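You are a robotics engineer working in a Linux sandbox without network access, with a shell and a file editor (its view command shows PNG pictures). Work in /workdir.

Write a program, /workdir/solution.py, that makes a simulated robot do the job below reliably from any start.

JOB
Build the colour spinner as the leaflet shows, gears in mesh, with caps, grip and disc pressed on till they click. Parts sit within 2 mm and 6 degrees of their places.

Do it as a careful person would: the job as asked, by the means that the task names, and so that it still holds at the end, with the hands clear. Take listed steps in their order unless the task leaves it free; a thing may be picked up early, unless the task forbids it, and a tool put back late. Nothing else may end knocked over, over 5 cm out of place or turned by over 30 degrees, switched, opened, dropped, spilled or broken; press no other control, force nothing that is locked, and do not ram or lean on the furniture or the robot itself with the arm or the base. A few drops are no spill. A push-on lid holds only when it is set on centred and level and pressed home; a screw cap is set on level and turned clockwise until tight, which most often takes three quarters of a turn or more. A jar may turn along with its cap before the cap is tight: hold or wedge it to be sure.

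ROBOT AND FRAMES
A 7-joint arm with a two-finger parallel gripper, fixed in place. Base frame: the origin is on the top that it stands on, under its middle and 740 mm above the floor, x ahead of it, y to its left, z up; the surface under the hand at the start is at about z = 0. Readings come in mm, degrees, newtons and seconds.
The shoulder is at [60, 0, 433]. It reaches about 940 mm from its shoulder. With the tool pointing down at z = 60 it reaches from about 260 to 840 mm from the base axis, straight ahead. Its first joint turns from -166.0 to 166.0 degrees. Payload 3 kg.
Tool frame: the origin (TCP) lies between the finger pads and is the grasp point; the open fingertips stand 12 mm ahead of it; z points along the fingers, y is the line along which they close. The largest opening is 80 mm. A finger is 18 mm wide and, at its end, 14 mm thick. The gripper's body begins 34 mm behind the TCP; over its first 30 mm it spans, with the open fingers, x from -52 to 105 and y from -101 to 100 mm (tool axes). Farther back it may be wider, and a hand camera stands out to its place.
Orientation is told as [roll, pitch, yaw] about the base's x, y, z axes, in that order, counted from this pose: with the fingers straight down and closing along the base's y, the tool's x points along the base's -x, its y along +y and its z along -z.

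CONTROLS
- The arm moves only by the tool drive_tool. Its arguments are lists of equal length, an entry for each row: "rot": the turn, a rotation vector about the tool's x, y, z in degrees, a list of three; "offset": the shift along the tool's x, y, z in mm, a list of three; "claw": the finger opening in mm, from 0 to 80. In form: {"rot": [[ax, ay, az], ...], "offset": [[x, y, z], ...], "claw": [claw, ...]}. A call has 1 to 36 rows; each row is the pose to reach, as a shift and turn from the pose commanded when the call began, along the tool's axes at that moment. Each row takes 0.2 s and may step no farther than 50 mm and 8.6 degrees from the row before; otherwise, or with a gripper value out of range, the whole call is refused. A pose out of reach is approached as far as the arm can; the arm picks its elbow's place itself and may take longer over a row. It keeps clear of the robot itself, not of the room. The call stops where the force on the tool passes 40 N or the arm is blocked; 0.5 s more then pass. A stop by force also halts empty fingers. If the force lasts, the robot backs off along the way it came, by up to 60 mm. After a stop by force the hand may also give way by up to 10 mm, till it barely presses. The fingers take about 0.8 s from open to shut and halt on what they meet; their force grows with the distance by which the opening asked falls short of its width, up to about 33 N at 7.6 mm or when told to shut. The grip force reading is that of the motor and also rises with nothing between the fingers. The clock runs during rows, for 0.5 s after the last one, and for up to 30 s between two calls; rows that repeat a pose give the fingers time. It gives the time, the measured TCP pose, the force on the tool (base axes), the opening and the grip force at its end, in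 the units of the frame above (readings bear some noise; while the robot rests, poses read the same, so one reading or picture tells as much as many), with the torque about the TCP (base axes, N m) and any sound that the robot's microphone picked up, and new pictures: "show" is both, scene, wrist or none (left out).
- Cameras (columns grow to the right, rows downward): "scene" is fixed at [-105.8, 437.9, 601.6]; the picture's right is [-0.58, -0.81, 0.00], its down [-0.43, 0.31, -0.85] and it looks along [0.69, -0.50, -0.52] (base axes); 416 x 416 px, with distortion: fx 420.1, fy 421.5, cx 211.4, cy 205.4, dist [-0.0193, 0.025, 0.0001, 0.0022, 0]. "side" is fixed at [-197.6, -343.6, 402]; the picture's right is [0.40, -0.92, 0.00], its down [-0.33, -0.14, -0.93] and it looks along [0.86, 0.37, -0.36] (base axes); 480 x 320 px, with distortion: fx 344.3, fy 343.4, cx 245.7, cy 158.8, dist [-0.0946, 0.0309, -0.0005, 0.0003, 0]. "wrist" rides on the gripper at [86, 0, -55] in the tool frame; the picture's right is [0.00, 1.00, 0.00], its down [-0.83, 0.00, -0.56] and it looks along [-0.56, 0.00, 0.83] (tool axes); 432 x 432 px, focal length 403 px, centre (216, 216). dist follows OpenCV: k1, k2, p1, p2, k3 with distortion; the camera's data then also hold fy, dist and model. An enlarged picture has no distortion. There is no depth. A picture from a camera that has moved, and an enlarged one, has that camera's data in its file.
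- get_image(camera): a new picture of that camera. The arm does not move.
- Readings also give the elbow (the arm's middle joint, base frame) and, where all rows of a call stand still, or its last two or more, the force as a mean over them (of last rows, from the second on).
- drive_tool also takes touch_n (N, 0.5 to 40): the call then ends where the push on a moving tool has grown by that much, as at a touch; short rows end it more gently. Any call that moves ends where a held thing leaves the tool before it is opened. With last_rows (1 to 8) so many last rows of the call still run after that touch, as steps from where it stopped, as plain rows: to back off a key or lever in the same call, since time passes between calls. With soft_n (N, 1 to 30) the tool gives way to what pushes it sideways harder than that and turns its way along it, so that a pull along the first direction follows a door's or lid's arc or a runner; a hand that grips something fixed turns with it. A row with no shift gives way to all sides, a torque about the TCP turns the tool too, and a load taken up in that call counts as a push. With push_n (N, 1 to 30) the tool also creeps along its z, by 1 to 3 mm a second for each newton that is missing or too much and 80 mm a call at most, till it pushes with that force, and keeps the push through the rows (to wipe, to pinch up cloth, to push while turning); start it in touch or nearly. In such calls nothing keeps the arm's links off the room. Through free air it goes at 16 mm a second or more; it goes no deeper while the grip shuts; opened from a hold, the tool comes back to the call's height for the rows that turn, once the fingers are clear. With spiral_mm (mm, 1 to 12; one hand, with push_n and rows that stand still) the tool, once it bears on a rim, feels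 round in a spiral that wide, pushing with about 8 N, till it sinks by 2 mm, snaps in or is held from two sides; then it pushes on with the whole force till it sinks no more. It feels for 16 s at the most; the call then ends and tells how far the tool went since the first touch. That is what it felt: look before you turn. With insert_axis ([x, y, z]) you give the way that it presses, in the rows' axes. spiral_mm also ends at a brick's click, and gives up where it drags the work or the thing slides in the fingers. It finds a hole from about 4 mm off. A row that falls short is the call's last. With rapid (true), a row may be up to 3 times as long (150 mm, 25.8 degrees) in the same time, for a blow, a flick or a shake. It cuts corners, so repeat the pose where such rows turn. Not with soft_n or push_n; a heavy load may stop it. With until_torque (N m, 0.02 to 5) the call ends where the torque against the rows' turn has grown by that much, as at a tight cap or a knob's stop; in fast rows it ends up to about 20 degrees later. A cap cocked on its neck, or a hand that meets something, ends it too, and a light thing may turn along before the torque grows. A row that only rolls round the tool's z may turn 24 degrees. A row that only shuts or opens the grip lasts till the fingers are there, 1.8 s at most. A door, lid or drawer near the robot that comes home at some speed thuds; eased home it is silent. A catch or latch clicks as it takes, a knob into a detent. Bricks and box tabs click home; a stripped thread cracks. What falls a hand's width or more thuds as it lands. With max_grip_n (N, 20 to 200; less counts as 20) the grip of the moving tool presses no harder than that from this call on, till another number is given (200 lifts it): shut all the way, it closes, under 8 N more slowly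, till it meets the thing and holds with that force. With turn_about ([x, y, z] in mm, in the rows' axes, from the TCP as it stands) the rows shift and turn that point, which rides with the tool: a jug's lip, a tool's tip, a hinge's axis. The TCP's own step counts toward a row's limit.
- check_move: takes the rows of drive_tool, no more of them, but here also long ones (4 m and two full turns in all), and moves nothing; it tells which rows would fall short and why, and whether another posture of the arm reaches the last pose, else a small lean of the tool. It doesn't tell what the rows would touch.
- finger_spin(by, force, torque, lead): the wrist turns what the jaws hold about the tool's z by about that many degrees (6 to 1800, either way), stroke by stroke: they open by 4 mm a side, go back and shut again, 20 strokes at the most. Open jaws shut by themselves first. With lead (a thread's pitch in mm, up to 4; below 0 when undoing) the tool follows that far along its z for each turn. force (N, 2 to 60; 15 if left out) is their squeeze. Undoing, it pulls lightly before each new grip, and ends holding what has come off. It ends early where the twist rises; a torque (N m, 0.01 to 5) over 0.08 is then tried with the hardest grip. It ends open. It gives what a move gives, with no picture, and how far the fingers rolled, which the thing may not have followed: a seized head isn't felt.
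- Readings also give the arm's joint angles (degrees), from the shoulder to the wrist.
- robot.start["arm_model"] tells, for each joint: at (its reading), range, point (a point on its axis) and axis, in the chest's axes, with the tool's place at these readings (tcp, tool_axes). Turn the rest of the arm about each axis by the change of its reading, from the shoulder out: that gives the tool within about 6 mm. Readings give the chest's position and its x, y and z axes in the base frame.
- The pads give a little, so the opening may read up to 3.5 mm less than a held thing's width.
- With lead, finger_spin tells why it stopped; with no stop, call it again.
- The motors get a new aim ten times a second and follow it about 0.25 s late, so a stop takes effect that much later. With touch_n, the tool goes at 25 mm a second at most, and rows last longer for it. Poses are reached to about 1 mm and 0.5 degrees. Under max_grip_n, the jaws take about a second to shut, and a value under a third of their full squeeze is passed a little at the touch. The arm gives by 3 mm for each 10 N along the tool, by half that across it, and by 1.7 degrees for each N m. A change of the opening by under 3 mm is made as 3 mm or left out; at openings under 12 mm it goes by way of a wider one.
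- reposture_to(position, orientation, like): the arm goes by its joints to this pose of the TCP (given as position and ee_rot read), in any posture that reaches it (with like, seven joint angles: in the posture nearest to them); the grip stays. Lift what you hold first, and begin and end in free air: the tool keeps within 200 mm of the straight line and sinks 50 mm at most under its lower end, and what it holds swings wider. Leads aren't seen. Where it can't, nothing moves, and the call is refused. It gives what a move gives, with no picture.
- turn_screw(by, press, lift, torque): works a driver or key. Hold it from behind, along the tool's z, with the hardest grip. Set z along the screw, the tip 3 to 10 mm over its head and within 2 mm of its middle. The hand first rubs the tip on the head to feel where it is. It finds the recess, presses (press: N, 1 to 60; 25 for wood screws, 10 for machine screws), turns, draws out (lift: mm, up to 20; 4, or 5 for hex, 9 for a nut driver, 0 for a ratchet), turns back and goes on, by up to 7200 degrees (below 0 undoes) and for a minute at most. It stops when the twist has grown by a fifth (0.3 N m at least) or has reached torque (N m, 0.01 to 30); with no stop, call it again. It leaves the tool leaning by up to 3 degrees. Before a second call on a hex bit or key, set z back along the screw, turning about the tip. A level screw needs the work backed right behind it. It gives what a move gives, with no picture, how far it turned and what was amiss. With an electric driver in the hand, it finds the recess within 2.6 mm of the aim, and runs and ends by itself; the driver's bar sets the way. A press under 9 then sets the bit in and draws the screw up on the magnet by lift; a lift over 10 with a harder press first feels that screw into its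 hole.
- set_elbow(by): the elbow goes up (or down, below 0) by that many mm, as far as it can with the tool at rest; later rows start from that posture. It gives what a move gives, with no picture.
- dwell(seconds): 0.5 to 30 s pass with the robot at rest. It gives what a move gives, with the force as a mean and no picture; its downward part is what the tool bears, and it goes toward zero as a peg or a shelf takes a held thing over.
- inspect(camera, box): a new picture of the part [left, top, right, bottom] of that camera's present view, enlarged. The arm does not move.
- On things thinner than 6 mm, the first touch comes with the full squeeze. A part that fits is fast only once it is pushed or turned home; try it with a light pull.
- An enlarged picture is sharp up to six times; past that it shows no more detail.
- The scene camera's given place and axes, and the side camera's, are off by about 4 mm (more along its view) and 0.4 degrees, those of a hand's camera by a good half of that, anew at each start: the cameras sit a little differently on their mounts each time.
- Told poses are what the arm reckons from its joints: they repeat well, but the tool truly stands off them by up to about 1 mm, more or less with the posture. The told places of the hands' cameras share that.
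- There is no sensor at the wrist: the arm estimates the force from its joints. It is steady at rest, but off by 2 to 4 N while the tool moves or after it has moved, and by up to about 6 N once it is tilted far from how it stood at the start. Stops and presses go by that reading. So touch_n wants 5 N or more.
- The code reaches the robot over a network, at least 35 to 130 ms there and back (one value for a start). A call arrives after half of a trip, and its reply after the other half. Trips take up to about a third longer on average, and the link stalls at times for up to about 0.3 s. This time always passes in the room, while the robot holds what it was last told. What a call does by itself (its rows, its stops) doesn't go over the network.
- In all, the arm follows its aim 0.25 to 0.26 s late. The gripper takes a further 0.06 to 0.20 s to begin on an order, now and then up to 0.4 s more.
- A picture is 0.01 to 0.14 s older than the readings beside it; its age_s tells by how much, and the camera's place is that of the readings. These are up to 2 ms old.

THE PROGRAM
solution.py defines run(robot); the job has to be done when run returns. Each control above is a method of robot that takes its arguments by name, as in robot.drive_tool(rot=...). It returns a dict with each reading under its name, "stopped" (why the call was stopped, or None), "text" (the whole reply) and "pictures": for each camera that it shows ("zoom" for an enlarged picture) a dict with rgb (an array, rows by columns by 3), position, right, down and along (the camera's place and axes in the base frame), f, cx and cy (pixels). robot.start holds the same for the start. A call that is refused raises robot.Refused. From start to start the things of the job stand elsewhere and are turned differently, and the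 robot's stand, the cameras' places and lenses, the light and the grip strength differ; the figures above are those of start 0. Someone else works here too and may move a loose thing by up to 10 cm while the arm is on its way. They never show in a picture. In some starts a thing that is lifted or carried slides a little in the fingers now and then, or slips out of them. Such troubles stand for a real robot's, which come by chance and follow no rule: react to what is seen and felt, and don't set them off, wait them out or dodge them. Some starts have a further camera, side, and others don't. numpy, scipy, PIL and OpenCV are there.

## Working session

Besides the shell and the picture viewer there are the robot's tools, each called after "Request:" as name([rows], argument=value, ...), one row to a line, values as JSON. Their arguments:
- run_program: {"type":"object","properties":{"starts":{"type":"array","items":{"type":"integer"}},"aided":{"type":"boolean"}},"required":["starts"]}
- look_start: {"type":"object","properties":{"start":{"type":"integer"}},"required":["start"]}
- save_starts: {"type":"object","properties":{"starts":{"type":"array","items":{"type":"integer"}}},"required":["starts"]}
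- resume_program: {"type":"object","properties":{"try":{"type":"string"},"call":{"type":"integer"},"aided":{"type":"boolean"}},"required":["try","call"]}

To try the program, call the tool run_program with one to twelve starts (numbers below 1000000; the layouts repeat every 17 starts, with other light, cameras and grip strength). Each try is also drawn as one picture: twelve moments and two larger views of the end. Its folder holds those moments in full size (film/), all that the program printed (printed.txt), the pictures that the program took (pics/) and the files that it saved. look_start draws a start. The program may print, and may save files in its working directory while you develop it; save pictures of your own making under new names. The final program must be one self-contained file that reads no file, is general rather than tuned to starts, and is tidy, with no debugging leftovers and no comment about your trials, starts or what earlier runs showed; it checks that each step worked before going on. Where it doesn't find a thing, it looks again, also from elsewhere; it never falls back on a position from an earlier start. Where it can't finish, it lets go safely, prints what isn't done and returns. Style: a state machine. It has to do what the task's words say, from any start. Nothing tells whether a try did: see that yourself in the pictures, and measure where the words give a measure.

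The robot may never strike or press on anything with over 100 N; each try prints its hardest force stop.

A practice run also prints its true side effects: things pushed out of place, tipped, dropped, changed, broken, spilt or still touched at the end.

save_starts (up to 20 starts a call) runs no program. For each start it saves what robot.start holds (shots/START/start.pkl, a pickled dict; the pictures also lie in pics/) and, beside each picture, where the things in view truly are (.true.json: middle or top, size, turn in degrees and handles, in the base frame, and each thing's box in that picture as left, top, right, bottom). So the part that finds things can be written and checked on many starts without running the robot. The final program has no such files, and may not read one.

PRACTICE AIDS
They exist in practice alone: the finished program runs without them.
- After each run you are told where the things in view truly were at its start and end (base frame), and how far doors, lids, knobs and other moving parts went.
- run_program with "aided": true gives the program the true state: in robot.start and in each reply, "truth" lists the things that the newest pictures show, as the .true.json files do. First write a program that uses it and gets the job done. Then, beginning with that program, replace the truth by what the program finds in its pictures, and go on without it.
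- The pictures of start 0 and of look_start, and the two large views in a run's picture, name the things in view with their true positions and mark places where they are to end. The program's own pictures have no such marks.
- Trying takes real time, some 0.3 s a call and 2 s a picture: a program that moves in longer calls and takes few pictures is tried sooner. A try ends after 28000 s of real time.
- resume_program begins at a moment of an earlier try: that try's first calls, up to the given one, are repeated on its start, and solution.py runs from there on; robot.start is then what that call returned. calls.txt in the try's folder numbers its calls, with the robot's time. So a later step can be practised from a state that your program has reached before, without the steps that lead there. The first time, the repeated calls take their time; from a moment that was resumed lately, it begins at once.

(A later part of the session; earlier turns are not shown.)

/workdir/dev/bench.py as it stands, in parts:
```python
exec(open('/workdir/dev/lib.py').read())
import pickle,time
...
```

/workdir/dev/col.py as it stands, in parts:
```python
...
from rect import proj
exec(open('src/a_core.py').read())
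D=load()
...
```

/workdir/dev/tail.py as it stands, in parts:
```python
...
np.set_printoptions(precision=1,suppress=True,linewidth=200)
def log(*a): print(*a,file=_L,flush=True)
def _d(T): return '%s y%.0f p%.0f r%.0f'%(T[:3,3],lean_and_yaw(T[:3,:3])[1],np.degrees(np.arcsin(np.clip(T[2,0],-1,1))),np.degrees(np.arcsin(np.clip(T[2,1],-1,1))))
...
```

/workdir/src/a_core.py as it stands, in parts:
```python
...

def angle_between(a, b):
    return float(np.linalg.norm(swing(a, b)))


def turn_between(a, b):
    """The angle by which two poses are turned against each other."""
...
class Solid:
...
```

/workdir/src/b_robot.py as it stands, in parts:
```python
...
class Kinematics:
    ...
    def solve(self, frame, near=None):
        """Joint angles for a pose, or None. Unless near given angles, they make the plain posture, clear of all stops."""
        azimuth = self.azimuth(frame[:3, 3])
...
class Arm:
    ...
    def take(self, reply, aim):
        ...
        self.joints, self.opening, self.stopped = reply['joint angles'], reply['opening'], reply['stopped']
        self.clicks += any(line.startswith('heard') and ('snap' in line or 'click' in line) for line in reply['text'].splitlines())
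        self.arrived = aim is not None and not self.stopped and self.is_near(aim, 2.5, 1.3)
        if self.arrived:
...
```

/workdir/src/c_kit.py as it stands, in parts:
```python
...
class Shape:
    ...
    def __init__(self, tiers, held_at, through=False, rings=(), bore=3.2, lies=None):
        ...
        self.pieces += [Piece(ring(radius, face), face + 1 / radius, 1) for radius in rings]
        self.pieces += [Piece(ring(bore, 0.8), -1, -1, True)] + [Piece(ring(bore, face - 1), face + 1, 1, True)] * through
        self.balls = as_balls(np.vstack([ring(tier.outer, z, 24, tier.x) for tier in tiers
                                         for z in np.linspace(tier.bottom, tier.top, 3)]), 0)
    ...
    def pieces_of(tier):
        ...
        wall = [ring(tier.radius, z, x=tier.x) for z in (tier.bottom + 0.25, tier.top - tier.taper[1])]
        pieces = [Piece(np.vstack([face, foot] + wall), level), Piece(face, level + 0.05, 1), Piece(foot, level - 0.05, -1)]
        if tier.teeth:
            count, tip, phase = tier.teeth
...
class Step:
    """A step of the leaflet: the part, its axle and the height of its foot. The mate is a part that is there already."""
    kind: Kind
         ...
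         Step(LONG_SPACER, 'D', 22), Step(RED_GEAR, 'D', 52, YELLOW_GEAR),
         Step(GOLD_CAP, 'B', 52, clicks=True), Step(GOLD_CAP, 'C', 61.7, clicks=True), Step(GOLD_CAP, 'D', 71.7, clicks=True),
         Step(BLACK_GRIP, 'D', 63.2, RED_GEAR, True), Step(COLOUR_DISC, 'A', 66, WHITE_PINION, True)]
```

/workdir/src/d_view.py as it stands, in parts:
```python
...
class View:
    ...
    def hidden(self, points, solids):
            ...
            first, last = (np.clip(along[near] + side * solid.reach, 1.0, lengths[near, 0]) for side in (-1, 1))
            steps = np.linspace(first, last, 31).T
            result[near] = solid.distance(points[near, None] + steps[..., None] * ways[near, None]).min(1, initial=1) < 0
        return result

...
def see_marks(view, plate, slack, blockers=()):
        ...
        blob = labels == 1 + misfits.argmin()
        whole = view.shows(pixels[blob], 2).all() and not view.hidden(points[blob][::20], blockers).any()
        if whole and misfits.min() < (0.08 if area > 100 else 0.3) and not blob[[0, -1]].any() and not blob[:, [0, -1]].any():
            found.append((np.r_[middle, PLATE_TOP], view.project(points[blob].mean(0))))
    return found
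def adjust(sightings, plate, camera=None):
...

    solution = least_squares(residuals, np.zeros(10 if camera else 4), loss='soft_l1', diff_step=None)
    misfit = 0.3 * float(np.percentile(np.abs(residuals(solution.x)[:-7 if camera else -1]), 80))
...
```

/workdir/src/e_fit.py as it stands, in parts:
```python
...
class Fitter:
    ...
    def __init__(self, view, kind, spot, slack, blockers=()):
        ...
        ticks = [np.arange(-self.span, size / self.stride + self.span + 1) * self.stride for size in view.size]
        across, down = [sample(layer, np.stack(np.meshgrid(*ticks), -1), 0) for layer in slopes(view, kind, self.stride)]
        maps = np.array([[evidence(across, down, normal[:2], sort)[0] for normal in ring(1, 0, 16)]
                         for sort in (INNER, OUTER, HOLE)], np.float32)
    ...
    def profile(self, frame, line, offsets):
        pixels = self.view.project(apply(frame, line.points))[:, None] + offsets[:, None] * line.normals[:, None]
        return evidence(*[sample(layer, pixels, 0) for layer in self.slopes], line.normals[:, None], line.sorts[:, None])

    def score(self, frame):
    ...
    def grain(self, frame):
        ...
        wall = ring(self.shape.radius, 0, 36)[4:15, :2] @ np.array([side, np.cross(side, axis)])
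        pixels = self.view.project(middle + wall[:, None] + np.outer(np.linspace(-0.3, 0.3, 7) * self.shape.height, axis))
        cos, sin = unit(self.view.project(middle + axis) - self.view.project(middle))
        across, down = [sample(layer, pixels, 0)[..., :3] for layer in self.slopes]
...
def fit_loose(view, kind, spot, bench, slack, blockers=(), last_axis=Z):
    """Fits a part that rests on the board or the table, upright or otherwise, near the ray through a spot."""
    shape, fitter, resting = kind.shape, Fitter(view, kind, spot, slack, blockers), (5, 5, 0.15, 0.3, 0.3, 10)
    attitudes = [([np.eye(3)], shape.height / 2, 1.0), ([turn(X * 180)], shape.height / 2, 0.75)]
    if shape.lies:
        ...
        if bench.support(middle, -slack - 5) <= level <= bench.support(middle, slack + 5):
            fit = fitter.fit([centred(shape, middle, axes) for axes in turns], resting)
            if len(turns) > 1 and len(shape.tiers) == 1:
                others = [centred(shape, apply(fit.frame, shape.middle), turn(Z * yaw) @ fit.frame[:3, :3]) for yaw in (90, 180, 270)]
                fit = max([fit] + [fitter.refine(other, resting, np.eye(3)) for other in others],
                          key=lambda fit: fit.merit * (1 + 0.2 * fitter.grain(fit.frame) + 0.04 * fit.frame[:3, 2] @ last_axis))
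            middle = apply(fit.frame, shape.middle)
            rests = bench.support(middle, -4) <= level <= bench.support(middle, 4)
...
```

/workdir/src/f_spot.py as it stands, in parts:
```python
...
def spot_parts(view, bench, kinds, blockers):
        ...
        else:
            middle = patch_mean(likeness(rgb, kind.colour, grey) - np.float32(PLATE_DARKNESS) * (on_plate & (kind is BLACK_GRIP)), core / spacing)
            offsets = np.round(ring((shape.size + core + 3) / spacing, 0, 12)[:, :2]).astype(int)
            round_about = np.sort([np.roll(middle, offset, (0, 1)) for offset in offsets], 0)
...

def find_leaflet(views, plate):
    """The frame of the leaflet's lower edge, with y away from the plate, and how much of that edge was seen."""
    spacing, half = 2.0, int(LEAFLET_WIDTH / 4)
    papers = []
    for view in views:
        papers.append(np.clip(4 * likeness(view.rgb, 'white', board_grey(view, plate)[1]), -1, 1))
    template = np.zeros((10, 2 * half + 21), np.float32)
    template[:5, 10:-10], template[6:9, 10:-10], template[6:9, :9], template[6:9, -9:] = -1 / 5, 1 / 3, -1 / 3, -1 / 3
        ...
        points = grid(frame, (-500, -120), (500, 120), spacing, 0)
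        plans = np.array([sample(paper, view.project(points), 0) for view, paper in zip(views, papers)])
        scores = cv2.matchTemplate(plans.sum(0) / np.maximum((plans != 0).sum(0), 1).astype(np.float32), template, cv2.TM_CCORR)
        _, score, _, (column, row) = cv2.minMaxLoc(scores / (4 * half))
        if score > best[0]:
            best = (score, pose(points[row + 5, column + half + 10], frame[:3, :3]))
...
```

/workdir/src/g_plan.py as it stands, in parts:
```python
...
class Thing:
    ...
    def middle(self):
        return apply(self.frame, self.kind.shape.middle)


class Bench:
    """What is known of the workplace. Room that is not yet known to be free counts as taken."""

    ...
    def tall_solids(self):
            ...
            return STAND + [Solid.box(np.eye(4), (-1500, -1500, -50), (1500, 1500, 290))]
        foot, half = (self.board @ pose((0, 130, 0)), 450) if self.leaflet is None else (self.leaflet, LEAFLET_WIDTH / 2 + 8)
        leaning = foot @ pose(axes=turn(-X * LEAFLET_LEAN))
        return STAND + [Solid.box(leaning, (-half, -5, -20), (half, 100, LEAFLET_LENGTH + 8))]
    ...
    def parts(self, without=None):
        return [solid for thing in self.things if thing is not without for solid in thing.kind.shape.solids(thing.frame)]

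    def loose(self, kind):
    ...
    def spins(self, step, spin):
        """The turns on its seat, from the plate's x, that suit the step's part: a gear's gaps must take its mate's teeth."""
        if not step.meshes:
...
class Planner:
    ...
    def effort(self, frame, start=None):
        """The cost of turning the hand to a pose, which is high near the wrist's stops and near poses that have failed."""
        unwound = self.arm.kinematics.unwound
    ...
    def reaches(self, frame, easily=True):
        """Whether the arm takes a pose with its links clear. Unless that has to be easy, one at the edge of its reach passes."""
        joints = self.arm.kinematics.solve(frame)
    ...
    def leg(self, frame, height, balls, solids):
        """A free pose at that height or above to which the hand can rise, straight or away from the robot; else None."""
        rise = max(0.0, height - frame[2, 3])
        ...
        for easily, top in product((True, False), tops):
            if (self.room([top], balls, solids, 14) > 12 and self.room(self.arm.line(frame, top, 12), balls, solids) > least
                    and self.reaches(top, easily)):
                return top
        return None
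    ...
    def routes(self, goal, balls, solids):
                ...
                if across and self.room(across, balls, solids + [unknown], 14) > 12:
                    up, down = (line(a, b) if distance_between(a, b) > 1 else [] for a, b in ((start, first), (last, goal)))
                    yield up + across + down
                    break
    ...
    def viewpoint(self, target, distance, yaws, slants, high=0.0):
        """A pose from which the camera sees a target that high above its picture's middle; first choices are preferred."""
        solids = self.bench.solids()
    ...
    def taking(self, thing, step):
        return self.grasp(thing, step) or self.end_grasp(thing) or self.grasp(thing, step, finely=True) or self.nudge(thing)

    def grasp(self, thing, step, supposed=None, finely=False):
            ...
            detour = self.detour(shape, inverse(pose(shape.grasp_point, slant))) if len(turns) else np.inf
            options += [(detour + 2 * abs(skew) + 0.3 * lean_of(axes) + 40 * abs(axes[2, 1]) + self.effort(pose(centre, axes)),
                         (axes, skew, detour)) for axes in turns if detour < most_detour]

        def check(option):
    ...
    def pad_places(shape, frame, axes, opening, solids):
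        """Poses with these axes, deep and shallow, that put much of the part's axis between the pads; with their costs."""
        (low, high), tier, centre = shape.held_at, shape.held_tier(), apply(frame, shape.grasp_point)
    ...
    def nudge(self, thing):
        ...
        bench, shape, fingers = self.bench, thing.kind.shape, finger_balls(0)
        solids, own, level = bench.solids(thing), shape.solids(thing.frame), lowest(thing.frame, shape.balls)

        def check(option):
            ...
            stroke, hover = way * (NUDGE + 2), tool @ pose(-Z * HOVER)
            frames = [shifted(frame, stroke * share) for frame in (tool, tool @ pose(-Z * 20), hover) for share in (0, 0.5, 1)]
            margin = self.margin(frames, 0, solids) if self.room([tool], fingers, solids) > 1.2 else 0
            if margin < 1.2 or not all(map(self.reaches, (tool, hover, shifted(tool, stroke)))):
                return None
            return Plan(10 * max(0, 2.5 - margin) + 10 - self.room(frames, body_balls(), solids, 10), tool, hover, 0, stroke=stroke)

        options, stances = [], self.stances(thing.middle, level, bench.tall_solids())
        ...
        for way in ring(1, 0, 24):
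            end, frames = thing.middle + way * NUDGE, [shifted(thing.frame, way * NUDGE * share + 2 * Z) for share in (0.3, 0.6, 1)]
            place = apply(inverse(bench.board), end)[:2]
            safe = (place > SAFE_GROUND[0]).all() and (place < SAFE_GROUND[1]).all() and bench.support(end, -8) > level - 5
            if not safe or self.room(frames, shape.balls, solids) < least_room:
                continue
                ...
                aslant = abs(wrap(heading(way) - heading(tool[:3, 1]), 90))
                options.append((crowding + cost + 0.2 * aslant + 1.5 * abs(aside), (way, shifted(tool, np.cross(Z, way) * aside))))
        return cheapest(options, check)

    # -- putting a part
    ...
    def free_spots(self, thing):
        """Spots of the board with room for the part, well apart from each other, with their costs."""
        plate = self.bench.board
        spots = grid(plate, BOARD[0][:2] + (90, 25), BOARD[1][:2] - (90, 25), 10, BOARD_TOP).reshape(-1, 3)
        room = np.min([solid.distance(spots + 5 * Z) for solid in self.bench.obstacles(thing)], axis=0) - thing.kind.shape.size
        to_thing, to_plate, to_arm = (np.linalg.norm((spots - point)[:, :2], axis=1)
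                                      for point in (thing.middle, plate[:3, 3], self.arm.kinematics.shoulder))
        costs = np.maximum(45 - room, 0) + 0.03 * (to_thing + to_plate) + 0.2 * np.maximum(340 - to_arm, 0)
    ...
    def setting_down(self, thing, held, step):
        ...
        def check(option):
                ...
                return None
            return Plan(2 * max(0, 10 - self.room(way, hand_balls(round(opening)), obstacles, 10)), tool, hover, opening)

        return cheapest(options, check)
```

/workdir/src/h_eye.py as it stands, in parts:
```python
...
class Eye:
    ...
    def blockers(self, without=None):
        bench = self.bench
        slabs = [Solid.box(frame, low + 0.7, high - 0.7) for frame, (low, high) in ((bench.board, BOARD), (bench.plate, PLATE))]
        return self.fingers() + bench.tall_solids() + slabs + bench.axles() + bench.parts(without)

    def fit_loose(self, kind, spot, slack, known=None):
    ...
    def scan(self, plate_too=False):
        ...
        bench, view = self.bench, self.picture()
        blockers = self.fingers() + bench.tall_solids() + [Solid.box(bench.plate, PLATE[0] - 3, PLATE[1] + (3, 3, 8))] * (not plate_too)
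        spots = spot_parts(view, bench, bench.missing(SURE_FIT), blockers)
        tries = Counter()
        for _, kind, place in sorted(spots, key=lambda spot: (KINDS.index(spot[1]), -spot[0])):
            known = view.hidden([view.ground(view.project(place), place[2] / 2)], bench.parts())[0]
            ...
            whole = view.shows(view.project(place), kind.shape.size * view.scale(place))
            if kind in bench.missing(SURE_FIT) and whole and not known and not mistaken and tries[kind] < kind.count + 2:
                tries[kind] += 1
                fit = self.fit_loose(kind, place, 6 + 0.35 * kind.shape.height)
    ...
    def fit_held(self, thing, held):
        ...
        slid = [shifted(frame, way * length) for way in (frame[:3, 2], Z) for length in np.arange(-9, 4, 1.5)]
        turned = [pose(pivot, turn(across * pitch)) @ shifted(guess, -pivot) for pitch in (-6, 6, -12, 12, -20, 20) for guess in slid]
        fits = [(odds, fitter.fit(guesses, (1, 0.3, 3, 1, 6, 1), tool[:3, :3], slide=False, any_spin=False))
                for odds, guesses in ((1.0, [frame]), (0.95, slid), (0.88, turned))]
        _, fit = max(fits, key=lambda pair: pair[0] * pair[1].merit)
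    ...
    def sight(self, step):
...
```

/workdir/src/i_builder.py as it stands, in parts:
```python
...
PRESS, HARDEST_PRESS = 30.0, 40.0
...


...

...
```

```bash
cd /workdir; cat > /tmp/tidy.py <<'E'
exec(open('dev/ed.py').read())
sub('a_core.py','''def angle_between(a, b):
    return float(np.linalg.norm(swing(a, b)))


''','')
for f in ('/workdir/dev/tail.py',):
    sub(f,"def log(*a)","def angle_between(a,b): return float(np.linalg.norm(swing(a,b)))\ndef log(*a)")
open('dev/lib.py','a').write("\ndef angle_between(a,b): return float(np.linalg.norm(swing(a,b)))\n")
sub('b_robot.py',
'"""Joint angles for a pose, or None. Unless near given angles, they make the plain posture, clear of all stops."""',
'"""Joint angles for a pose, or None: near the given ones, or else the plain posture, clear of all stops."""',
'''        self.clicks += any(line.startswith('heard') and ('snap' in line or 'click' in line) for line in reply['text'].splitlines())
''','''        sounds = [line for line in reply['text'].splitlines() if line.startswith('heard')]
        self.clicks += any('snap' in sound or 'click' in sound for sound in sounds)
''')
sub('c_kit.py',
'''        self.pieces += [Piece(ring(bore, 0.8), -1, -1, True)] + [Piece(ring(bore, face - 1), face + 1, 1, True)] * through
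''','''        self.pieces.append(Piece(ring(bore, 0.8), -1, -1, True))
        if through:
            self.pieces.append(Piece(ring(bore, face - 1), face + 1, 1, True))
''',
'''[Piece(np.vstack([face, foot] + wall), level), Piece(face, level + 0.05, 1), Piece(foot, level - 0.05, -1)]''',
'''[Piece(np.vstack([face, foot] + wall), level),
                  Piece(face, level + 0.05, 1), Piece(foot, level - 0.05, -1)]''',
'"""A step of the leaflet: the part, its axle and the height of its foot. The mate is a part that is there already."""',
'"""A step of the leaflet: the part, its axle, the height of its foot, and the part that it meshes or joins with."""',
'''         Step(GOLD_CAP, 'B', 52, clicks=True), Step(GOLD_CAP, 'C', 61.7, clicks=True), Step(GOLD_CAP, 'D', 71.7, clicks=True),
         Step(BLACK_GRIP, 'D', 63.2, RED_GEAR, True), Step(COLOUR_DISC, 'A', 66, WHITE_PINION, True)]''',
'''         Step(GOLD_CAP, 'B', 52, clicks=True),
         Step(GOLD_CAP, 'C', 61.7, clicks=True),
         Step(GOLD_CAP, 'D', 71.7, clicks=True),
         Step(BLACK_GRIP, 'D', 63.2, RED_GEAR, clicks=True),
         Step(COLOUR_DISC, 'A', 66, WHITE_PINION, clicks=True)]''')
sub('d_view.py',
'''            steps = np.linspace(first, last, 31).T
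            result[near] = solid.distance(points[near, None] + steps[..., None] * ways[near, None]).min(1, initial=1) < 0
''','''            steps = np.linspace(first, last, 31).T[..., None] * ways[near, None]
            result[near] = solid.distance(points[near, None] + steps).min(1, initial=1) < 0
''',
'''        whole = view.shows(pixels[blob], 2).all() and not view.hidden(points[blob][::20], blockers).any()
        if whole and misfits.min() < (0.08 if area > 100 else 0.3) and not blob[[0, -1]].any() and not blob[:, [0, -1]].any():
''','''        cut = blob[[0, -1]].any() or blob[:, [0, -1]].any()
        whole = not cut and view.shows(pixels[blob], 2).all() and not view.hidden(points[blob][::20], blockers).any()
        if whole and misfits.min() < (0.08 if area > 100 else 0.3):
''',", loss='soft_l1', diff_step=None)",", loss='soft_l1')")
sub('e_fit.py',
'''        across, down = [sample(layer, np.stack(np.meshgrid(*ticks), -1), 0) for layer in slopes(view, kind, self.stride)]
''','''        cells = np.stack(np.meshgrid(*ticks), -1)
        across, down = [sample(layer, cells, 0) for layer in slopes(view, kind, self.stride)]
''',
'''        return evidence(*[sample(layer, pixels, 0) for layer in self.slopes], line.normals[:, None], line.sorts[:, None])
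''','''        across, down = [sample(layer, pixels, 0) for layer in self.slopes]
        return evidence(across, down, line.normals[:, None], line.sorts[:, None])
''',
'''        pixels = self.view.project(middle + wall[:, None] + np.outer(np.linspace(-0.3, 0.3, 7) * self.shape.height, axis))
''','''        stations = np.outer(np.linspace(-0.3, 0.3, 7) * self.shape.height, axis)
        pixels = self.view.project(middle + wall[:, None] + stations)
''',
'''                others = [centred(shape, apply(fit.frame, shape.middle), turn(Z * yaw) @ fit.frame[:3, :3]) for yaw in (90, 180, 270)]
                fit = max([fit] + [fitter.refine(other, resting, np.eye(3)) for other in others],
                          key=lambda fit: fit.merit * (1 + 0.2 * fitter.grain(fit.frame) + 0.04 * fit.frame[:3, 2] @ last_axis))
''','''                middle, axes = apply(fit.frame, shape.middle), fit.frame[:3, :3]
                others = [fitter.refine(centred(shape, middle, turn(Z * yaw) @ axes), freedom, np.eye(3))
                          for yaw in (90, 180, 270)]
                fit = max([fit] + others, key=lying_merit)
''',
'''    shape, fitter, resting = kind.shape, Fitter(view, kind, spot, slack, blockers), (5, 5, 0.15, 0.3, 0.3, 10)
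''','''    shape, fitter, freedom = kind.shape, Fitter(view, kind, spot, slack, blockers), (5, 5, 0.15, 0.3, 0.3, 10)

    def lying_merit(fit):
        return fit.merit * (1 + 0.2 * fitter.grain(fit.frame) + 0.04 * fit.frame[:3, 2] @ last_axis)

''',"for axes in turns], resting)","for axes in turns], freedom)")
sub('f_spot.py',
'''            middle = patch_mean(likeness(rgb, kind.colour, grey) - np.float32(PLATE_DARKNESS) * (on_plate & (kind is BLACK_GRIP)), core / spacing)
''','''            shade = np.float32(PLATE_DARKNESS) * (on_plate & (kind is BLACK_GRIP))
            middle = patch_mean(likeness(rgb, kind.colour, grey) - shade, core / spacing)
''',
'''        scores = cv2.matchTemplate(plans.sum(0) / np.maximum((plans != 0).sum(0), 1).astype(np.float32), template, cv2.TM_CCORR)
''','''        mean = plans.sum(0) / np.maximum((plans != 0).sum(0), 1).astype(np.float32)
        scores = cv2.matchTemplate(mean, template, cv2.TM_CCORR)
''',
'''    papers = []
    for view in views:
        papers.append(np.clip(4 * likeness(view.rgb, 'white', board_grey(view, plate)[1]), -1, 1))
''','''    paper = np.clip(4 * likeness(view.rgb, 'white', board_grey(view, plate)[1]), -1, 1)
''',
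'''        plans = np.array([sample(paper, view.project(points), 0) for view, paper in zip(views, papers)])
        mean = plans.sum(0) / np.maximum((plans != 0).sum(0), 1).astype(np.float32)
        scores = cv2.matchTemplate(mean, template, cv2.TM_CCORR)
''','''        scores = cv2.matchTemplate(sample(paper, view.project(points), 0), template, cv2.TM_CCORR)
''',"def find_leaflet(views, plate):","def find_leaflet(view, plate):")
sub('g_plan.py',
'''        foot, half = (self.board @ pose((0, 130, 0)), 450) if self.leaflet is None else (self.leaflet, LEAFLET_WIDTH / 2 + 8)
''','''        foot, half = self.leaflet, LEAFLET_WIDTH / 2 + 8
        if foot is None:
            foot, half = self.board @ pose((0, 130, 0)), 450
''',
'''        return [solid for thing in self.things if thing is not without for solid in thing.kind.shape.solids(thing.frame)]
''','''        return [solid for thing in self.things if thing is not without for solid in thing.solids()]
''',
'''        return apply(self.frame, self.kind.shape.middle)
''','''        return apply(self.frame, self.kind.shape.middle)

    def solids(self):
        return self.kind.shape.solids(self.frame)
''',
'''"""The turns on its seat, from the plate's x, that suit the step's part: a gear's gaps must take its mate's teeth."""''',
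'''"""The turns on its seat, from the plate's x, that suit a part: a gear's gaps must take its mate's teeth."""''',
'''"""The cost of turning the hand to a pose, which is high near the wrist's stops and near poses that have failed."""''',
'''"""The cost of turning the hand to a pose: high near the wrist's stops and near poses that have failed."""''',
'''"""Whether the arm takes a pose with its links clear. Unless that has to be easy, one at the edge of its reach passes."""''',
'''"""Whether the arm takes a pose with its links clear. One at the edge of its reach is not taken easily."""''',
'''"""A free pose at that height or above to which the hand can rise, straight or away from the robot; else None."""''',
'''"""A free pose at that height or above to which the hand can rise, straight or away from the robot."""''',
'''            if (self.room([top], balls, solids, 14) > 12 and self.room(self.arm.line(frame, top, 12), balls, solids) > least
                    and self.reaches(top, easily)):
''','''            if (self.room([top], balls, solids, 14) > 12
                    and self.room(self.arm.line(frame, top, 12), balls, solids) > least and self.reaches(top, easily)):
''',
'''                    up, down = (line(a, b) if distance_between(a, b) > 1 else [] for a, b in ((start, first), (last, goal)))
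''','''                    up, down = (line(*ends) if distance_between(*ends) > 1 else []
                                for ends in ((start, first), (last, goal)))
''',
'''"""A pose from which the camera sees a target that high above its picture's middle; first choices are preferred."""''',
'''"""A pose that shows a target that high above the picture's middle. The first yaw and slant are the best."""''',
'''        return self.grasp(thing, step) or self.end_grasp(thing) or self.grasp(thing, step, finely=True) or self.nudge(thing)
''','''        return (self.grasp(thing, step) or self.end_grasp(thing) or self.grasp(thing, step, finely=True)
                or self.nudge(thing))
''',
'''            options += [(detour + 2 * abs(skew) + 0.3 * lean_of(axes) + 40 * abs(axes[2, 1]) + self.effort(pose(centre, axes)),
                         (axes, skew, detour)) for axes in turns if detour < most_detour]
''','''            for axes in turns if detour < most_detour else []:
                awkward = 2 * abs(skew) + 0.3 * lean_of(axes) + 40 * abs(axes[2, 1])
                options.append((detour + awkward + self.effort(pose(centre, axes)), (axes, skew, detour)))
''',
'''"""Poses with these axes, deep and shallow, that put much of the part's axis between the pads; with their costs."""''',
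'''"""Poses with these axes, deep and shallow, that put much of the part's axis between the pads; with costs."""''',
'''            frames = [shifted(frame, stroke * share) for frame in (tool, tool @ pose(-Z * 20), hover) for share in (0, 0.5, 1)]
''','''            frames = [shifted(frame, stroke * share)
                      for frame in (tool, tool @ pose(-Z * 20), hover) for share in (0, 0.5, 1)]
''',
'''            return Plan(10 * max(0, 2.5 - margin) + 10 - self.room(frames, body_balls(), solids, 10), tool, hover, 0, stroke=stroke)
''','''            tight = 10 * max(0, 2.5 - margin) + 10 - self.room(frames, body_balls(), solids, 10)
            return Plan(tight, tool, hover, 0, stroke=stroke)
''',
'''            end, frames = thing.middle + way * NUDGE, [shifted(thing.frame, way * NUDGE * share + 2 * Z) for share in (0.3, 0.6, 1)]
            place = apply(inverse(bench.board), end)[:2]
            safe = (place > SAFE_GROUND[0]).all() and (place < SAFE_GROUND[1]).all() and bench.support(end, -8) > level - 5
''','''            end = thing.middle + way * NUDGE
            frames = [shifted(thing.frame, way * NUDGE * share + 2 * Z) for share in (0.3, 0.6, 1)]
            place = apply(inverse(bench.board), end)[:2]
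            safe = ((place > SAFE_GROUND[0]) & (place < SAFE_GROUND[1])).all() and bench.support(end, -8) > level - 5
''',
'''                options.append((crowding + cost + 0.2 * aslant + 1.5 * abs(aside), (way, shifted(tool, np.cross(Z, way) * aside))))
''','''                options.append((crowding + cost + 0.2 * aslant + 1.5 * abs(aside),
                                (way, shifted(tool, np.cross(Z, way) * aside))))
''',
'''        plate = self.bench.board
        spots = grid(plate, BOARD[0][:2] + (90, 25), BOARD[1][:2] - (90, 25), 10, BOARD_TOP).reshape(-1, 3)
        room = np.min([solid.distance(spots + 5 * Z) for solid in self.bench.obstacles(thing)], axis=0) - thing.kind.shape.size
''','''        board, size = self.bench.board, thing.kind.shape.size
        spots = grid(board, BOARD[0][:2] + (90, 25), BOARD[1][:2] - (90, 25), 10, BOARD_TOP).reshape(-1, 3)
        room = np.min([solid.distance(spots + 5 * Z) for solid in self.bench.obstacles(thing)], axis=0) - size
''',"(thing.middle, plate[:3, 3], self.arm","(thing.middle, board[:3, 3], self.arm",
'''            return Plan(2 * max(0, 10 - self.room(way, hand_balls(round(opening)), obstacles, 10)), tool, hover, opening)
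''','''            tight = max(0, 10 - self.room(way, hand_balls(round(opening)), obstacles, 10))
            return Plan(2 * tight, tool, hover, opening)
''',"bench.solids(thing), shape.solids(thing.frame), lowest","bench.solids(thing), thing.solids(), lowest")
sub('h_eye.py',
'''        slabs = [Solid.box(frame, low + 0.7, high - 0.7) for frame, (low, high) in ((bench.board, BOARD), (bench.plate, PLATE))]
''','''        slabs = [Solid.box(frame, low + 0.7, high - 0.7)
                 for frame, (low, high) in ((bench.board, BOARD), (bench.plate, PLATE))]
''',
'''        blockers = self.fingers() + bench.tall_solids() + [Solid.box(bench.plate, PLATE[0] - 3, PLATE[1] + (3, 3, 8))] * (not plate_too)
''','''        blockers = self.fingers() + bench.tall_solids()
        if not plate_too:
            blockers.append(Solid.box(bench.plate, PLATE[0] - 3, PLATE[1] + (3, 3, 8)))
''',
'''            if kind in bench.missing(SURE_FIT) and whole and not known and not mistaken and tries[kind] < kind.count + 2:
''','''            wanted = kind in bench.missing(SURE_FIT) and tries[kind] < kind.count + 2
            if wanted and whole and not known and not mistaken:
''',
'''        turned = [pose(pivot, turn(across * pitch)) @ shifted(guess, -pivot) for pitch in (-6, 6, -12, 12, -20, 20) for guess in slid]
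''','''        turned = [pose(pivot, turn(across * pitch)) @ shifted(guess, -pivot)
                  for pitch in (-6, 6, -12, 12, -20, 20) for guess in slid]
''',
'''"""Measures the axle's tip, or the part whose pin takes the step's part; tells whether it is about where it should be."""''',
'''"""Measures the axle's tip, or the part whose pin takes the step's part; tells whether it is near its place."""''')
sub('i_builder.py',
'''        balls = np.vstack([body_balls(), finger_balls(round(arm.opening)), finger_balls(round(max(arm.opening, arm.claw)))])
''','''        balls = np.vstack([hand_balls(round(arm.opening)), finger_balls(round(max(arm.opening, arm.claw)))])
''',
'''        places = list(product((480, 640), sorted((0, 45, -45, 90, -90), key=lambda azimuth: abs(azimuth - arm.home_azimuth))))
''','''        azimuths = sorted((0, 45, -45, 90, -90), key=lambda azimuth: abs(azimuth - arm.home_azimuth))
        places = list(product((480, 640), azimuths))
''',
'''        for turned, slant, distance in ((0, 34, 230), (0, 50, 230), (90, 34, 230), (90, 5, 230), (180, 34, 230), (180, 34, 170)):
            target = apply(bench.plate, (0, -15, PLATE_TOP))
            if self.look_at(target, distance, yaw + turned + np.array([0, -30, 30]), slant + np.array([0, -10, 10, -20])):
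''','''        for turned, slant, distance in CALIBRATION_VIEWS:
            target = apply(bench.plate, (0, -15, PLATE_TOP))
            yaws, slants = yaw + turned + np.array([0, -30, 30]), slant + np.array([0, -10, 10, -20])
            if self.look_at(target, distance, yaws, slants):
''',
'''MOST_VISITS = 20
''','''MOST_VISITS = 20
# The camera's turn about the plate, its slant and its distance.
CALIBRATION_VIEWS = [(0, 34, 230), (0, 50, 230), (90, 34, 230), (90, 5, 230), (180, 34, 230), (180, 34, 170)]
''',
'"""Looks for the missing parts: first round the place where one was last seen, then at all ground not yet seen."""',
'"""Looks for the missing parts: first round the place where one was last seen, then at all other ground."""',
'"""Brings the open hand over the part. The part is measured from there, or first from elsewhere if it is out of sight."""',
'"""Brings the open hand over the part and measures it from there; one that is hidden there, from elsewhere."""',
'''        elif not any(self.look_at(thing.middle, distance, self.any_yaw(), (34, 20, 45, 5, 55, 65)) for distance in (190, 260, 340)):
''','''        elif not any(self.look_at(thing.middle, distance, self.any_yaw(), (34, 20, 45, 5, 55, 65))
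                     for distance in (190, 260, 340)):
''',
'''        there = self.arm.is_near(self.plan.hover, 10, 12) if in_sight else self.travel(self.plan.hover, self.plan.opening)
        if not there:
''','''        hover = self.plan.hover
        if not (self.arm.is_near(hover, 10, 12) if in_sight else self.travel(hover, self.plan.opening)):
''',
'''        return (not (self.slid and self.step.clicks) and self.planner.fitting(*task)) or self.planner.setting_down(*task)
''','''        fitting = None if self.slid and self.step.clicks else self.planner.fitting(*task)
        return fitting or self.planner.setting_down(*task)
''',
'"""Lowers the part over its axle. It feels for the bore where it meets the tip, and for the gaps where it meets teeth."""',
'"""Lowers the part over its axle. It feels for the bore on meeting the tip, and for gaps on meeting teeth."""',
"find_leaflet([self.eye.picture()], bench.plate)","find_leaflet(self.eye.picture(), bench.plate)")
E
python3 /tmp/tidy.py; awk 'length>120{print FILENAME FNR": "$0}' src/*.py; dev/build.sh; OMP_NUM_THREADS=1 python3 dev/t_rand.py 0 4 16 9 | cut -c1-150
```

```text
ok  0 . . . . . . . . . . D. . 21s  {'j': 26, 'rows': 223}
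ok  4 . . . . . . . . . NND. DD. . 33s  {'j': 29, 'rows': 288, 'd': 3}
ok  16 . . . . . . . . . vD. DD. . 34s  {'j': 30, 'rows': 317}
ok  9 . . . . . . . . . . D. . 20s  {'j': 26, 'rows': 230}
```

Request:
run_program(starts=[103,104,105,106,107,108,109,110])

```text
start 103: the program ran to its end; ended at 558 s after 445 calls; force stops 0; side effects: none; picture: runs/024_start103/film.png
truly, at the start (base frame, mm): gear plate middle [308.0, -393.0, 46.0], turned 135.0 degrees; tall pinion middle [327.0, -580.0, 11.0], turned -55.0 degrees; short spacer middle [617.0, -460.0, 5.0], turned -30.0 degrees; medium spacer middle [205.0, -188.0, 22.0], turned -157.0 degrees; long spacer middle [542.0, -463.0, 27.0], turned -125.0 degrees; double gear middle [494.0, -535.0, 22.0], turned 32.0 degrees; double gear middle [117.0, -216.0, 22.0], turned 135.0 degrees; crank gear middle [187.0, -286.0, 25.0], turned 135.0 degrees; axle cap middle [583.0, -425.0, 7.0], turned -48.0 degrees; axle cap middle [214.0, -478.0, 7.0], turned -174.0 degrees; axle cap middle [210.0, -101.0, 19.0], turned 178.0 degrees; crank grip middle [329.0, -523.0, 8.0], turned 15.0 degrees; colour disc middle [455.0, -401.0, 18.0], turned 135.0 degrees; colour spinner leaflet middle [28.0, -511.0, 133.0], turned 129.0 degrees; gear project board middle [336.0, -364.0, 10.0], turned 135.0 degrees; orange t-shirt middle [-204.0, -274.0, 32.0], its own corners (two of the hem, then the upper outer ends) [[-152.0, -215.0, 1.0], [-196.0, -272.0, 1.0], [-309.0, -239.0, 1.0], [-111.0, -289.0, 1.0]], the middle of its top edge [-279.0, -317.0, 5.0], 20% lying open
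truly, at the end (base frame, mm): gear plate middle [308.0, -393.0, 46.0], turned 135.0 degrees; tall pinion middle [344.0, -429.0, 48.0], turned -62.0 degrees; medium spacer middle [295.0, -380.0, 32.0], turned -177.0 degrees; long spacer middle [271.0, -356.0, 37.0], turned -69.0 degrees; double gear middle [320.0, -405.0, 42.0], turned 70.0 degrees; double gear middle [296.0, -380.0, 52.0], turned 144.0 degrees; crank gear middle [271.0, -356.0, 65.0], turned 134.0 degrees; axle cap middle [295.0, -380.0, 68.0], turned -20.0 degrees; axle cap middle [320.0, -405.0, 58.0], turned -133.0 degrees; axle cap middle [271.0, -356.0, 78.0], turned 166.0 degrees; crank grip middle [258.0, -343.0, 75.0], turned -36.0 degrees; colour disc middle [344.0, -429.0, 72.0], turned 135.0 degrees; gear project board middle [336.0, -364.0, 10.0], turned 135.0 degrees; colour spinner leaflet middle [28.0, -511.0, 133.0], turned 129.0 degrees
The colour spinner is built.

start 104: the program ran to its end; ended at 636 s after 489 calls; force stops 0; side effects: none; picture: runs/024_start104/film.png
truly, at the start (base frame, mm): gear plate middle [392.0, 308.0, 46.0], turned -135.0 degrees; tall pinion middle [494.0, 378.0, 38.0], turned -132.0 degrees; short spacer middle [453.0, 544.0, 17.0], turned 32.0 degrees; medium spacer middle [213.0, 196.0, 22.0], turned -68.0 degrees; long spacer middle [472.0, 627.0, 15.0], turned 14.0 degrees; double gear middle [528.0, 475.0, 22.0], turned 56.0 degrees; double gear middle [216.0, 117.0, 22.0], turned -135.0 degrees; crank gear middle [287.0, 82.0, 19.0], turned -147.0 degrees; axle cap middle [435.0, 592.0, 7.0], turned 40.0 degrees; axle cap middle [337.0, 428.0, 19.0], turned -171.0 degrees; axle cap middle [139.0, 226.0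, 19.0], turned 140.0 degrees; crank grip middle [307.0, 239.0, 19.0], turned -32.0 degrees; colour disc middle [401.0, 455.0, 18.0], turned -135.0 degrees; gear project board middle [364.0, 336.0, 10.0], turned -135.0 degrees; colour spinner leaflet middle [571.0, 74.0, 133.0], turned -132.0 degrees
truly, at the end (base frame, mm): gear plate middle [393.0, 308.0, 46.0], turned -135.0 degrees; tall pinion middle [429.0, 344.0, 48.0], turned 176.0 degrees; short spacer middle [405.0, 320.0, 27.0], turned 100.0 degrees; medium spacer middle [380.0, 295.0, 32.0], turned -28.0 degrees; long spacer middle [356.0, 271.0, 37.0], turned 60.0 degrees; double gear middle [405.0, 320.0, 42.0], turned 98.0 degrees; double gear middle [380.0, 295.0, 52.0], turned -130.0 degrees; crank gear middle [356.0, 271.0, 65.0], turned -137.0 degrees; axle cap middle [356.0, 271.0, 78.0], turned 83.0 degrees; axle cap middle [405.0, 320.0, 58.0], turned 169.0 degrees; axle cap middle [380.0, 296.0, 68.0], turned 139.0 degrees; crank grip middle [343.0, 259.0, 75.0], turned 10.0 degrees; colour disc middle [429.0, 344.0, 72.0], turned -135.0 degrees; gear project board middle [364.0, 336.0, 10.0], turned -135.0 degrees; colour spinner leaflet middle [571.0, 74.0, 133.0], turned -132.0 degrees
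The colour spinner is built.

start 105: the program ran to its end; ended at 575 s after 461 calls; force stops 0; side effects: none; picture: runs/024_start105/film.png
truly, at the start (base frame, mm): gear plate middle [343.0, -357.0, 46.0], turned 135.0 degrees; tall pinion middle [409.0, -265.0, 38.0], turned 50.0 degrees; short spacer middle [607.0, -439.0, 17.0], turned -96.0 degrees; medium spacer middle [194.0, -227.0, 22.0], turned 90.0 degrees; long spacer middle [509.0, -472.0, 27.0], turned 61.0 degrees; double gear middle [545.0, -561.0, 22.0], turned -173.0 degrees; double gear middle [152.0, -180.0, 22.0], turned 135.0 degrees; crank gear middle [106.0, -252.0, 13.0], turned 109.0 degrees; axle cap middle [660.0, -436.0, 7.0], turned -21.0 degrees; axle cap middle [186.0, -365.0, 7.0], turned -43.0 degrees; axle cap middle [262.0, -24.0, 7.0], turned 170.0 degrees; crank grip middle [259.0, -289.0, 20.0], turned -99.0 degrees; colour disc middle [490.0, -366.0, 18.0], turned 135.0 degrees; colour spinner leaflet middle [216.0, -604.0, 133.0], turned 135.0 degrees; gear project board middle [371.0, -329.0, 10.0], turned 135.0 degrees
truly, at the end (base frame, mm): gear plate middle [342.0, -357.0, 46.0], turned 135.0 degrees; tall pinion middle [379.0, -393.0, 48.0], turned 50.0 degrees; short spacer middle [355.0, -369.0, 27.0], turned -30.0 degrees; medium spacer middle [330.0, -344.0, 32.0], turned 148.0 degrees; long spacer middle [306.0, -320.0, 37.0], turned 134.0 degrees; double gear middle [355.0, -369.0, 42.0], turned 173.0 degrees; double gear middle [330.0, -344.0, 52.0], turned 131.0 degrees; crank gear middle [306.0, -320.0, 65.0], turned 138.0 degrees; axle cap middle [330.0, -345.0, 68.0], turned -4.0 degrees; axle cap middle [355.0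, -369.0, 58.0], turned -19.0 degrees; axle cap middle [306.0, -320.0, 78.0], turned 169.0 degrees; crank grip middle [292.0, -308.0, 75.0], turned 116.0 degrees; colour disc middle [379.0, -393.0, 72.0], turned 136.0 degrees; gear project board middle [371.0, -329.0, 10.0], turned 135.0 degrees; colour spinner leaflet middle [216.0, -604.0, 133.0], turned 135.0 degrees
The colour spinner is built.

start 106: the program ran to its end; ended at 716 s after 534 calls; force stops 1, the hardest at 51 N; side effects: none; picture: runs/024_start106/film.png
truly, at the start (base frame, mm): gear plate middle [390.0, 308.0, 46.0], turned -135.0 degrees; tall pinion middle [307.0, 368.0, 38.0], turned 89.0 degrees; short spacer middle [479.0, 442.0, 17.0], turned 138.0 degrees; medium spacer middle [217.0, 193.0, 22.0], turned -38.0 degrees; long spacer middle [458.0, 549.0, 27.0], turned -92.0 degrees; double gear middle [542.0, 497.0, 22.0], turned -107.0 degrees; double gear middle [212.0, 118.0, 22.0], turned -135.0 degrees; crank gear middle [287.0, 144.0, 25.0], turned 36.0 degrees; axle cap middle [492.0, 567.0, 19.0], turned 69.0 degrees; axle cap middle [513.0, 401.0, 19.0], turned 50.0 degrees; axle cap middle [101.0, 231.0, 7.0], turned -135.0 degrees; crank grip middle [544.0, 309.0, 8.0], turned 163.0 degrees; colour disc middle [399.0, 455.0, 18.0], turned -135.0 degrees; gear project board middle [362.0, 336.0, 10.0], turned -135.0 degrees
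truly, at the end (base frame, mm): gear plate middle [390.0, 307.0, 46.0], turned -135.0 degrees; tall pinion middle [427.0, 344.0, 48.0], turned 95.0 degrees; short spacer middle [402.0, 319.0, 27.0], turned -174.0 degrees; medium spacer middle [378.0, 295.0, 32.0], turned -44.0 degrees; long spacer middle [353.0, 271.0, 37.0], turned -30.0 degrees; double gear middle [402.0, 320.0, 42.0], turned -83.0 degrees; double gear middle [378.0, 295.0, 52.0], turned -109.0 degrees; crank gear middle [353.0, 271.0, 65.0], turned -132.0 degrees; axle cap middle [377.0, 295.0, 68.0], turned 69.0 degrees; axle cap middle [402.0, 319.0, 58.0], turned 44.0 degrees; axle cap middle [353.0, 271.0, 78.0], turned -153.0 degrees; crank grip middle [341.0, 258.0, 75.0], turned 61.0 degrees; colour disc middle [427.0, 344.0, 72.0], turned -135.0 degrees; gear project board middle [362.0, 336.0, 10.0], turned -135.0 degrees; colour spinner leaflet middle [599.0, 108.0, 133.0], turned -138.0 degrees
The colour spinner is built.

start 107: the program ran to its end; ended at 632 s after 486 calls; force stops 1, the hardest at 40 N; side effects: none; picture: runs/024_start107/film.png
truly, at the start (base frame, mm): gear plate middle [495.0, -60.0, 46.0], turned -180.0 degrees; tall pinion middle [646.0, -142.0, 26.0], turned 55.0 degrees; short spacer middle [740.0, 115.0, 5.0], turned -105.0 degrees; medium spacer middle [270.0, 0.0, 22.0], turned -52.0 degrees; long spacer middle [695.0, 105.0, 15.0], turned 75.0 degrees; double gear middle [729.0, -10.0, 22.0], turned 157.0 degrees; double gear middle [235.0, -70.0, 22.0], turned -180.0 degrees; crank gear middle [326.0, -113.0, 25.0], turned 130.0 degrees; axle cap middle [660.0, 41.0, 19.0], turned -165.0 degrees; axle cap middle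 [553.0, 55.0, 19.0], turned 30.0 degrees; axle cap middle [212.0, 65.0, 19.0], turned 92.0 degrees; crank grip middle [385.0, -9.0, 20.0], turned 95.0 degrees; colour disc middle [605.0, 38.0, 18.0], turned -180.0 degrees; gear project board middle [495.0, -20.0, 10.0], turned -180.0 degrees; colour spinner leaflet middle [531.0, -337.0, 133.0], turned -172.0 degrees
truly, at the end (base frame, mm): gear plate middle [493.0, -63.0, 46.0], turned 178.0 degrees; tall pinion middle [545.0, -65.0, 48.0], turned 53.0 degrees; short spacer middle [511.0, -64.0, 27.0], turned -71.0 degrees; medium spacer middle [476.0, -63.0, 32.0], turned -15.0 degrees; long spacer middle [442.0, -61.0, 37.0], turned 132.0 degrees; double gear middle [511.0, -64.0, 42.0], turned 170.0 degrees; double gear middle [476.0, -63.0, 52.0], turned -179.0 degrees; crank gear middle [442.0, -61.0, 65.0], turned 177.0 degrees; axle cap middle [476.0, -63.0, 68.0], turned -168.0 degrees; axle cap middle [511.0, -64.0, 58.0], turned 45.0 degrees; axle cap middle [442.0, -62.0, 78.0], turned 89.0 degrees; crank grip middle [424.0, -60.0, 75.0], turned 9.0 degrees; colour disc middle [545.0, -65.0, 72.0], turned 179.0 degrees; gear project board middle [495.0, -20.0, 10.0], turned -180.0 degrees; colour spinner leaflet middle [531.0, -337.0, 133.0], turned -172.0 degrees
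The colour spinner is built.

start 108: the program ran to its end; ended at 532 s after 437 calls; force stops 1, the hardest at 40 N; side effects: none; picture: runs/024_start108/film.png
truly, at the start (base frame, mm): gear plate middle [495.0, -60.0, 46.0], turned -180.0 degrees; tall pinion middle [631.0, -100.0, 38.0], turned 59.0 degrees; short spacer middle [712.0, 118.0, 5.0], turned -158.0 degrees; medium spacer middle [308.0, -17.0, 22.0], turned -64.0 degrees; long spacer middle [668.0, 74.0, 27.0], turned 113.0 degrees; double gear middle [782.0, -45.0, 22.0], turned 138.0 degrees; double gear middle [235.0, -70.0, 22.0], turned -180.0 degrees; crank gear middle [288.0, -162.0, 13.0], turned 41.0 degrees; axle cap middle [657.0, 111.0, 7.0], turned -106.0 degrees; axle cap middle [380.0, 6.0, 19.0], turned 6.0 degrees; axle cap middle [249.0, 2.0, 19.0], turned 46.0 degrees; crank grip middle [466.0, 58.0, 20.0], turned -82.0 degrees; colour disc middle [605.0, 38.0, 18.0], turned -180.0 degrees; colour spinner leaflet middle [598.0, -343.0, 133.0], turned -178.0 degrees; gear project board middle [495.0, -20.0, 10.0], turned -180.0 degrees
truly, at the end (base frame, mm): gear plate middle [495.0, -60.0, 46.0], turned 180.0 degrees; tall pinion middle [547.0, -60.0, 48.0], turned 59.0 degrees; medium spacer middle [478.0, -59.0, 32.0], turned 2.0 degrees; long spacer middle [443.0, -59.0, 37.0], turned 173.0 degrees; double gear middle [512.0, -60.0, 42.0], turned 170.0 degrees; double gear middle [478.0, -60.0, 52.0], turned -176.0 degrees; crank gear middle [443.0, -59.0, 65.0], turned 177.0 degrees; axle cap middle [478.0, -60.0, 68.0], turned -89.0 degrees; axle cap middle [512.0, -60.0, 58.0], turned 29.0 degrees; axle cap middle [443.0, -59.0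, 78.0], turned 65.0 degrees; crank grip middle [425.0, -59.0, 75.0], turned -155.0 degrees; colour disc middle [547.0, -60.0, 72.0], turned -180.0 degrees; gear project board middle [495.0, -20.0, 10.0], turned -180.0 degrees; colour spinner leaflet middle [598.0, -343.0, 133.0], turned -178.0 degrees
The colour spinner is built.

start 109: the program ran to its end; ended at 596 s after 434 calls; force stops 0; side effects: none; picture: runs/024_start109/film.png
truly, at the start (base frame, mm): gear plate middle [428.0, 272.0, 46.0], turned -135.0 degrees; tall pinion middle [605.0, 312.0, 26.0], turned -168.0 degrees; short spacer middle [523.0, 579.0, 5.0], turned 145.0 degrees; medium spacer middle [251.0, 176.0, 22.0], turned 167.0 degrees; long spacer middle [481.0, 552.0, 15.0], turned 65.0 degrees; double gear middle [608.0, 508.0, 22.0], turned 172.0 degrees; double gear middle [251.0, 81.0, 22.0], turned -135.0 degrees; crank gear middle [346.0, 115.0, 25.0], turned -19.0 degrees; axle cap middle [532.0, 443.0, 19.0], turned -70.0 degrees; axle cap middle [420.0, 135.0, 7.0], turned 84.0 degrees; axle cap middle [198.0, 132.0, 19.0], turned -150.0 degrees; crank grip middle [247.0, 245.0, 20.0], turned 174.0 degrees; colour disc middle [436.0, 419.0, 18.0], turned -135.0 degrees; gear project board middle [400.0, 301.0, 10.0], turned -135.0 degrees; colour spinner leaflet middle [692.0, 127.0, 133.0], turned -145.0 degrees
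truly, at the end (base frame, mm): gear plate middle [428.0, 272.0, 46.0], turned -135.0 degrees; tall pinion middle [464.0, 309.0, 48.0], turned 154.0 degrees; medium spacer middle [416.0, 260.0, 32.0], turned -163.0 degrees; long spacer middle [391.0, 236.0, 37.0], turned 138.0 degrees; double gear middle [440.0, 284.0, 42.0], turned -162.0 degrees; double gear middle [416.0, 260.0, 52.0], turned -126.0 degrees; crank gear middle [391.0, 236.0, 65.0], turned -140.0 degrees; axle cap middle [416.0, 260.0, 68.0], turned -52.0 degrees; axle cap middle [440.0, 285.0, 58.0], turned 107.0 degrees; axle cap middle [391.0, 236.0, 78.0], turned -126.0 degrees; crank grip middle [378.0, 224.0, 75.0], turned 25.0 degrees; colour disc middle [464.0, 309.0, 72.0], turned -135.0 degrees; gear project board middle [400.0, 301.0, 10.0], turned -135.0 degrees; colour spinner leaflet middle [692.0, 127.0, 133.0], turned -145.0 degrees
The colour spinner is built.

start 110: the program ran to its end; ended at 532 s after 438 calls; force stops 0; side effects: none; picture: runs/024_start110/film.png
truly, at the start (base frame, mm): gear plate middle [495.0, -60.0, 46.0], turned -180.0 degrees; tall pinion middle [624.0, -62.0, 38.0], turned 74.0 degrees; short spacer middle [770.0, 113.0, 5.0], turned -19.0 degrees; medium spacer middle [305.0, 7.0, 22.0], turned 81.0 degrees; long spacer middle [679.0, 108.0, 15.0], turned 14.0 degrees; double gear middle [728.0, -36.0, 22.0], turned -105.0 degrees; double gear middle [235.0, -70.0, 22.0], turned -180.0 degrees; crank gear middle [301.0, -157.0, 13.0], turned 162.0 degrees; axle cap middle [774.0, 54.0, 19.0], turned 104.0 degrees; axle cap middle [444.0, 37.0, 19.0], turned -30.0 degrees; axle cap middle [229.0, -136.0, 7.0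], turned 106.0 degrees; crank grip middle [633.0, -150.0, 8.0], turned -31.0 degrees; colour disc middle [605.0, 38.0, 18.0], turned -180.0 degrees; gear project board middle [495.0, -20.0, 10.0], turned -180.0 degrees
truly, at the end (base frame, mm): gear plate middle [495.0, -60.0, 46.0], turned -180.0 degrees; tall pinion middle [547.0, -60.0, 48.0], turned 74.0 degrees; medium spacer middle [478.0, -60.0, 32.0], turned 141.0 degrees; long spacer middle [443.0, -60.0, 37.0], turned 86.0 degrees; double gear middle [512.0, -60.0, 42.0], turned -76.0 degrees; double gear middle [478.0, -60.0, 52.0], turned -178.0 degrees; crank gear middle [443.0, -60.0, 65.0], turned 179.0 degrees; axle cap middle [443.0, -60.0, 78.0], turned 146.0 degrees; axle cap middle [512.0, -60.0, 58.0], turned -6.0 degrees; axle cap middle [478.0, -60.0, 68.0], turned 136.0 degrees; crank grip middle [425.0, -60.0, 75.0], turned 15.0 degrees; colour disc middle [547.0, -60.0, 72.0], turned -180.0 degrees; gear project board middle [495.0, -20.0, 10.0], turned -180.0 degrees; colour spinner leaflet middle [506.0, -351.0, 133.0], turned 169.0 degrees
The colour spinner is built.
```

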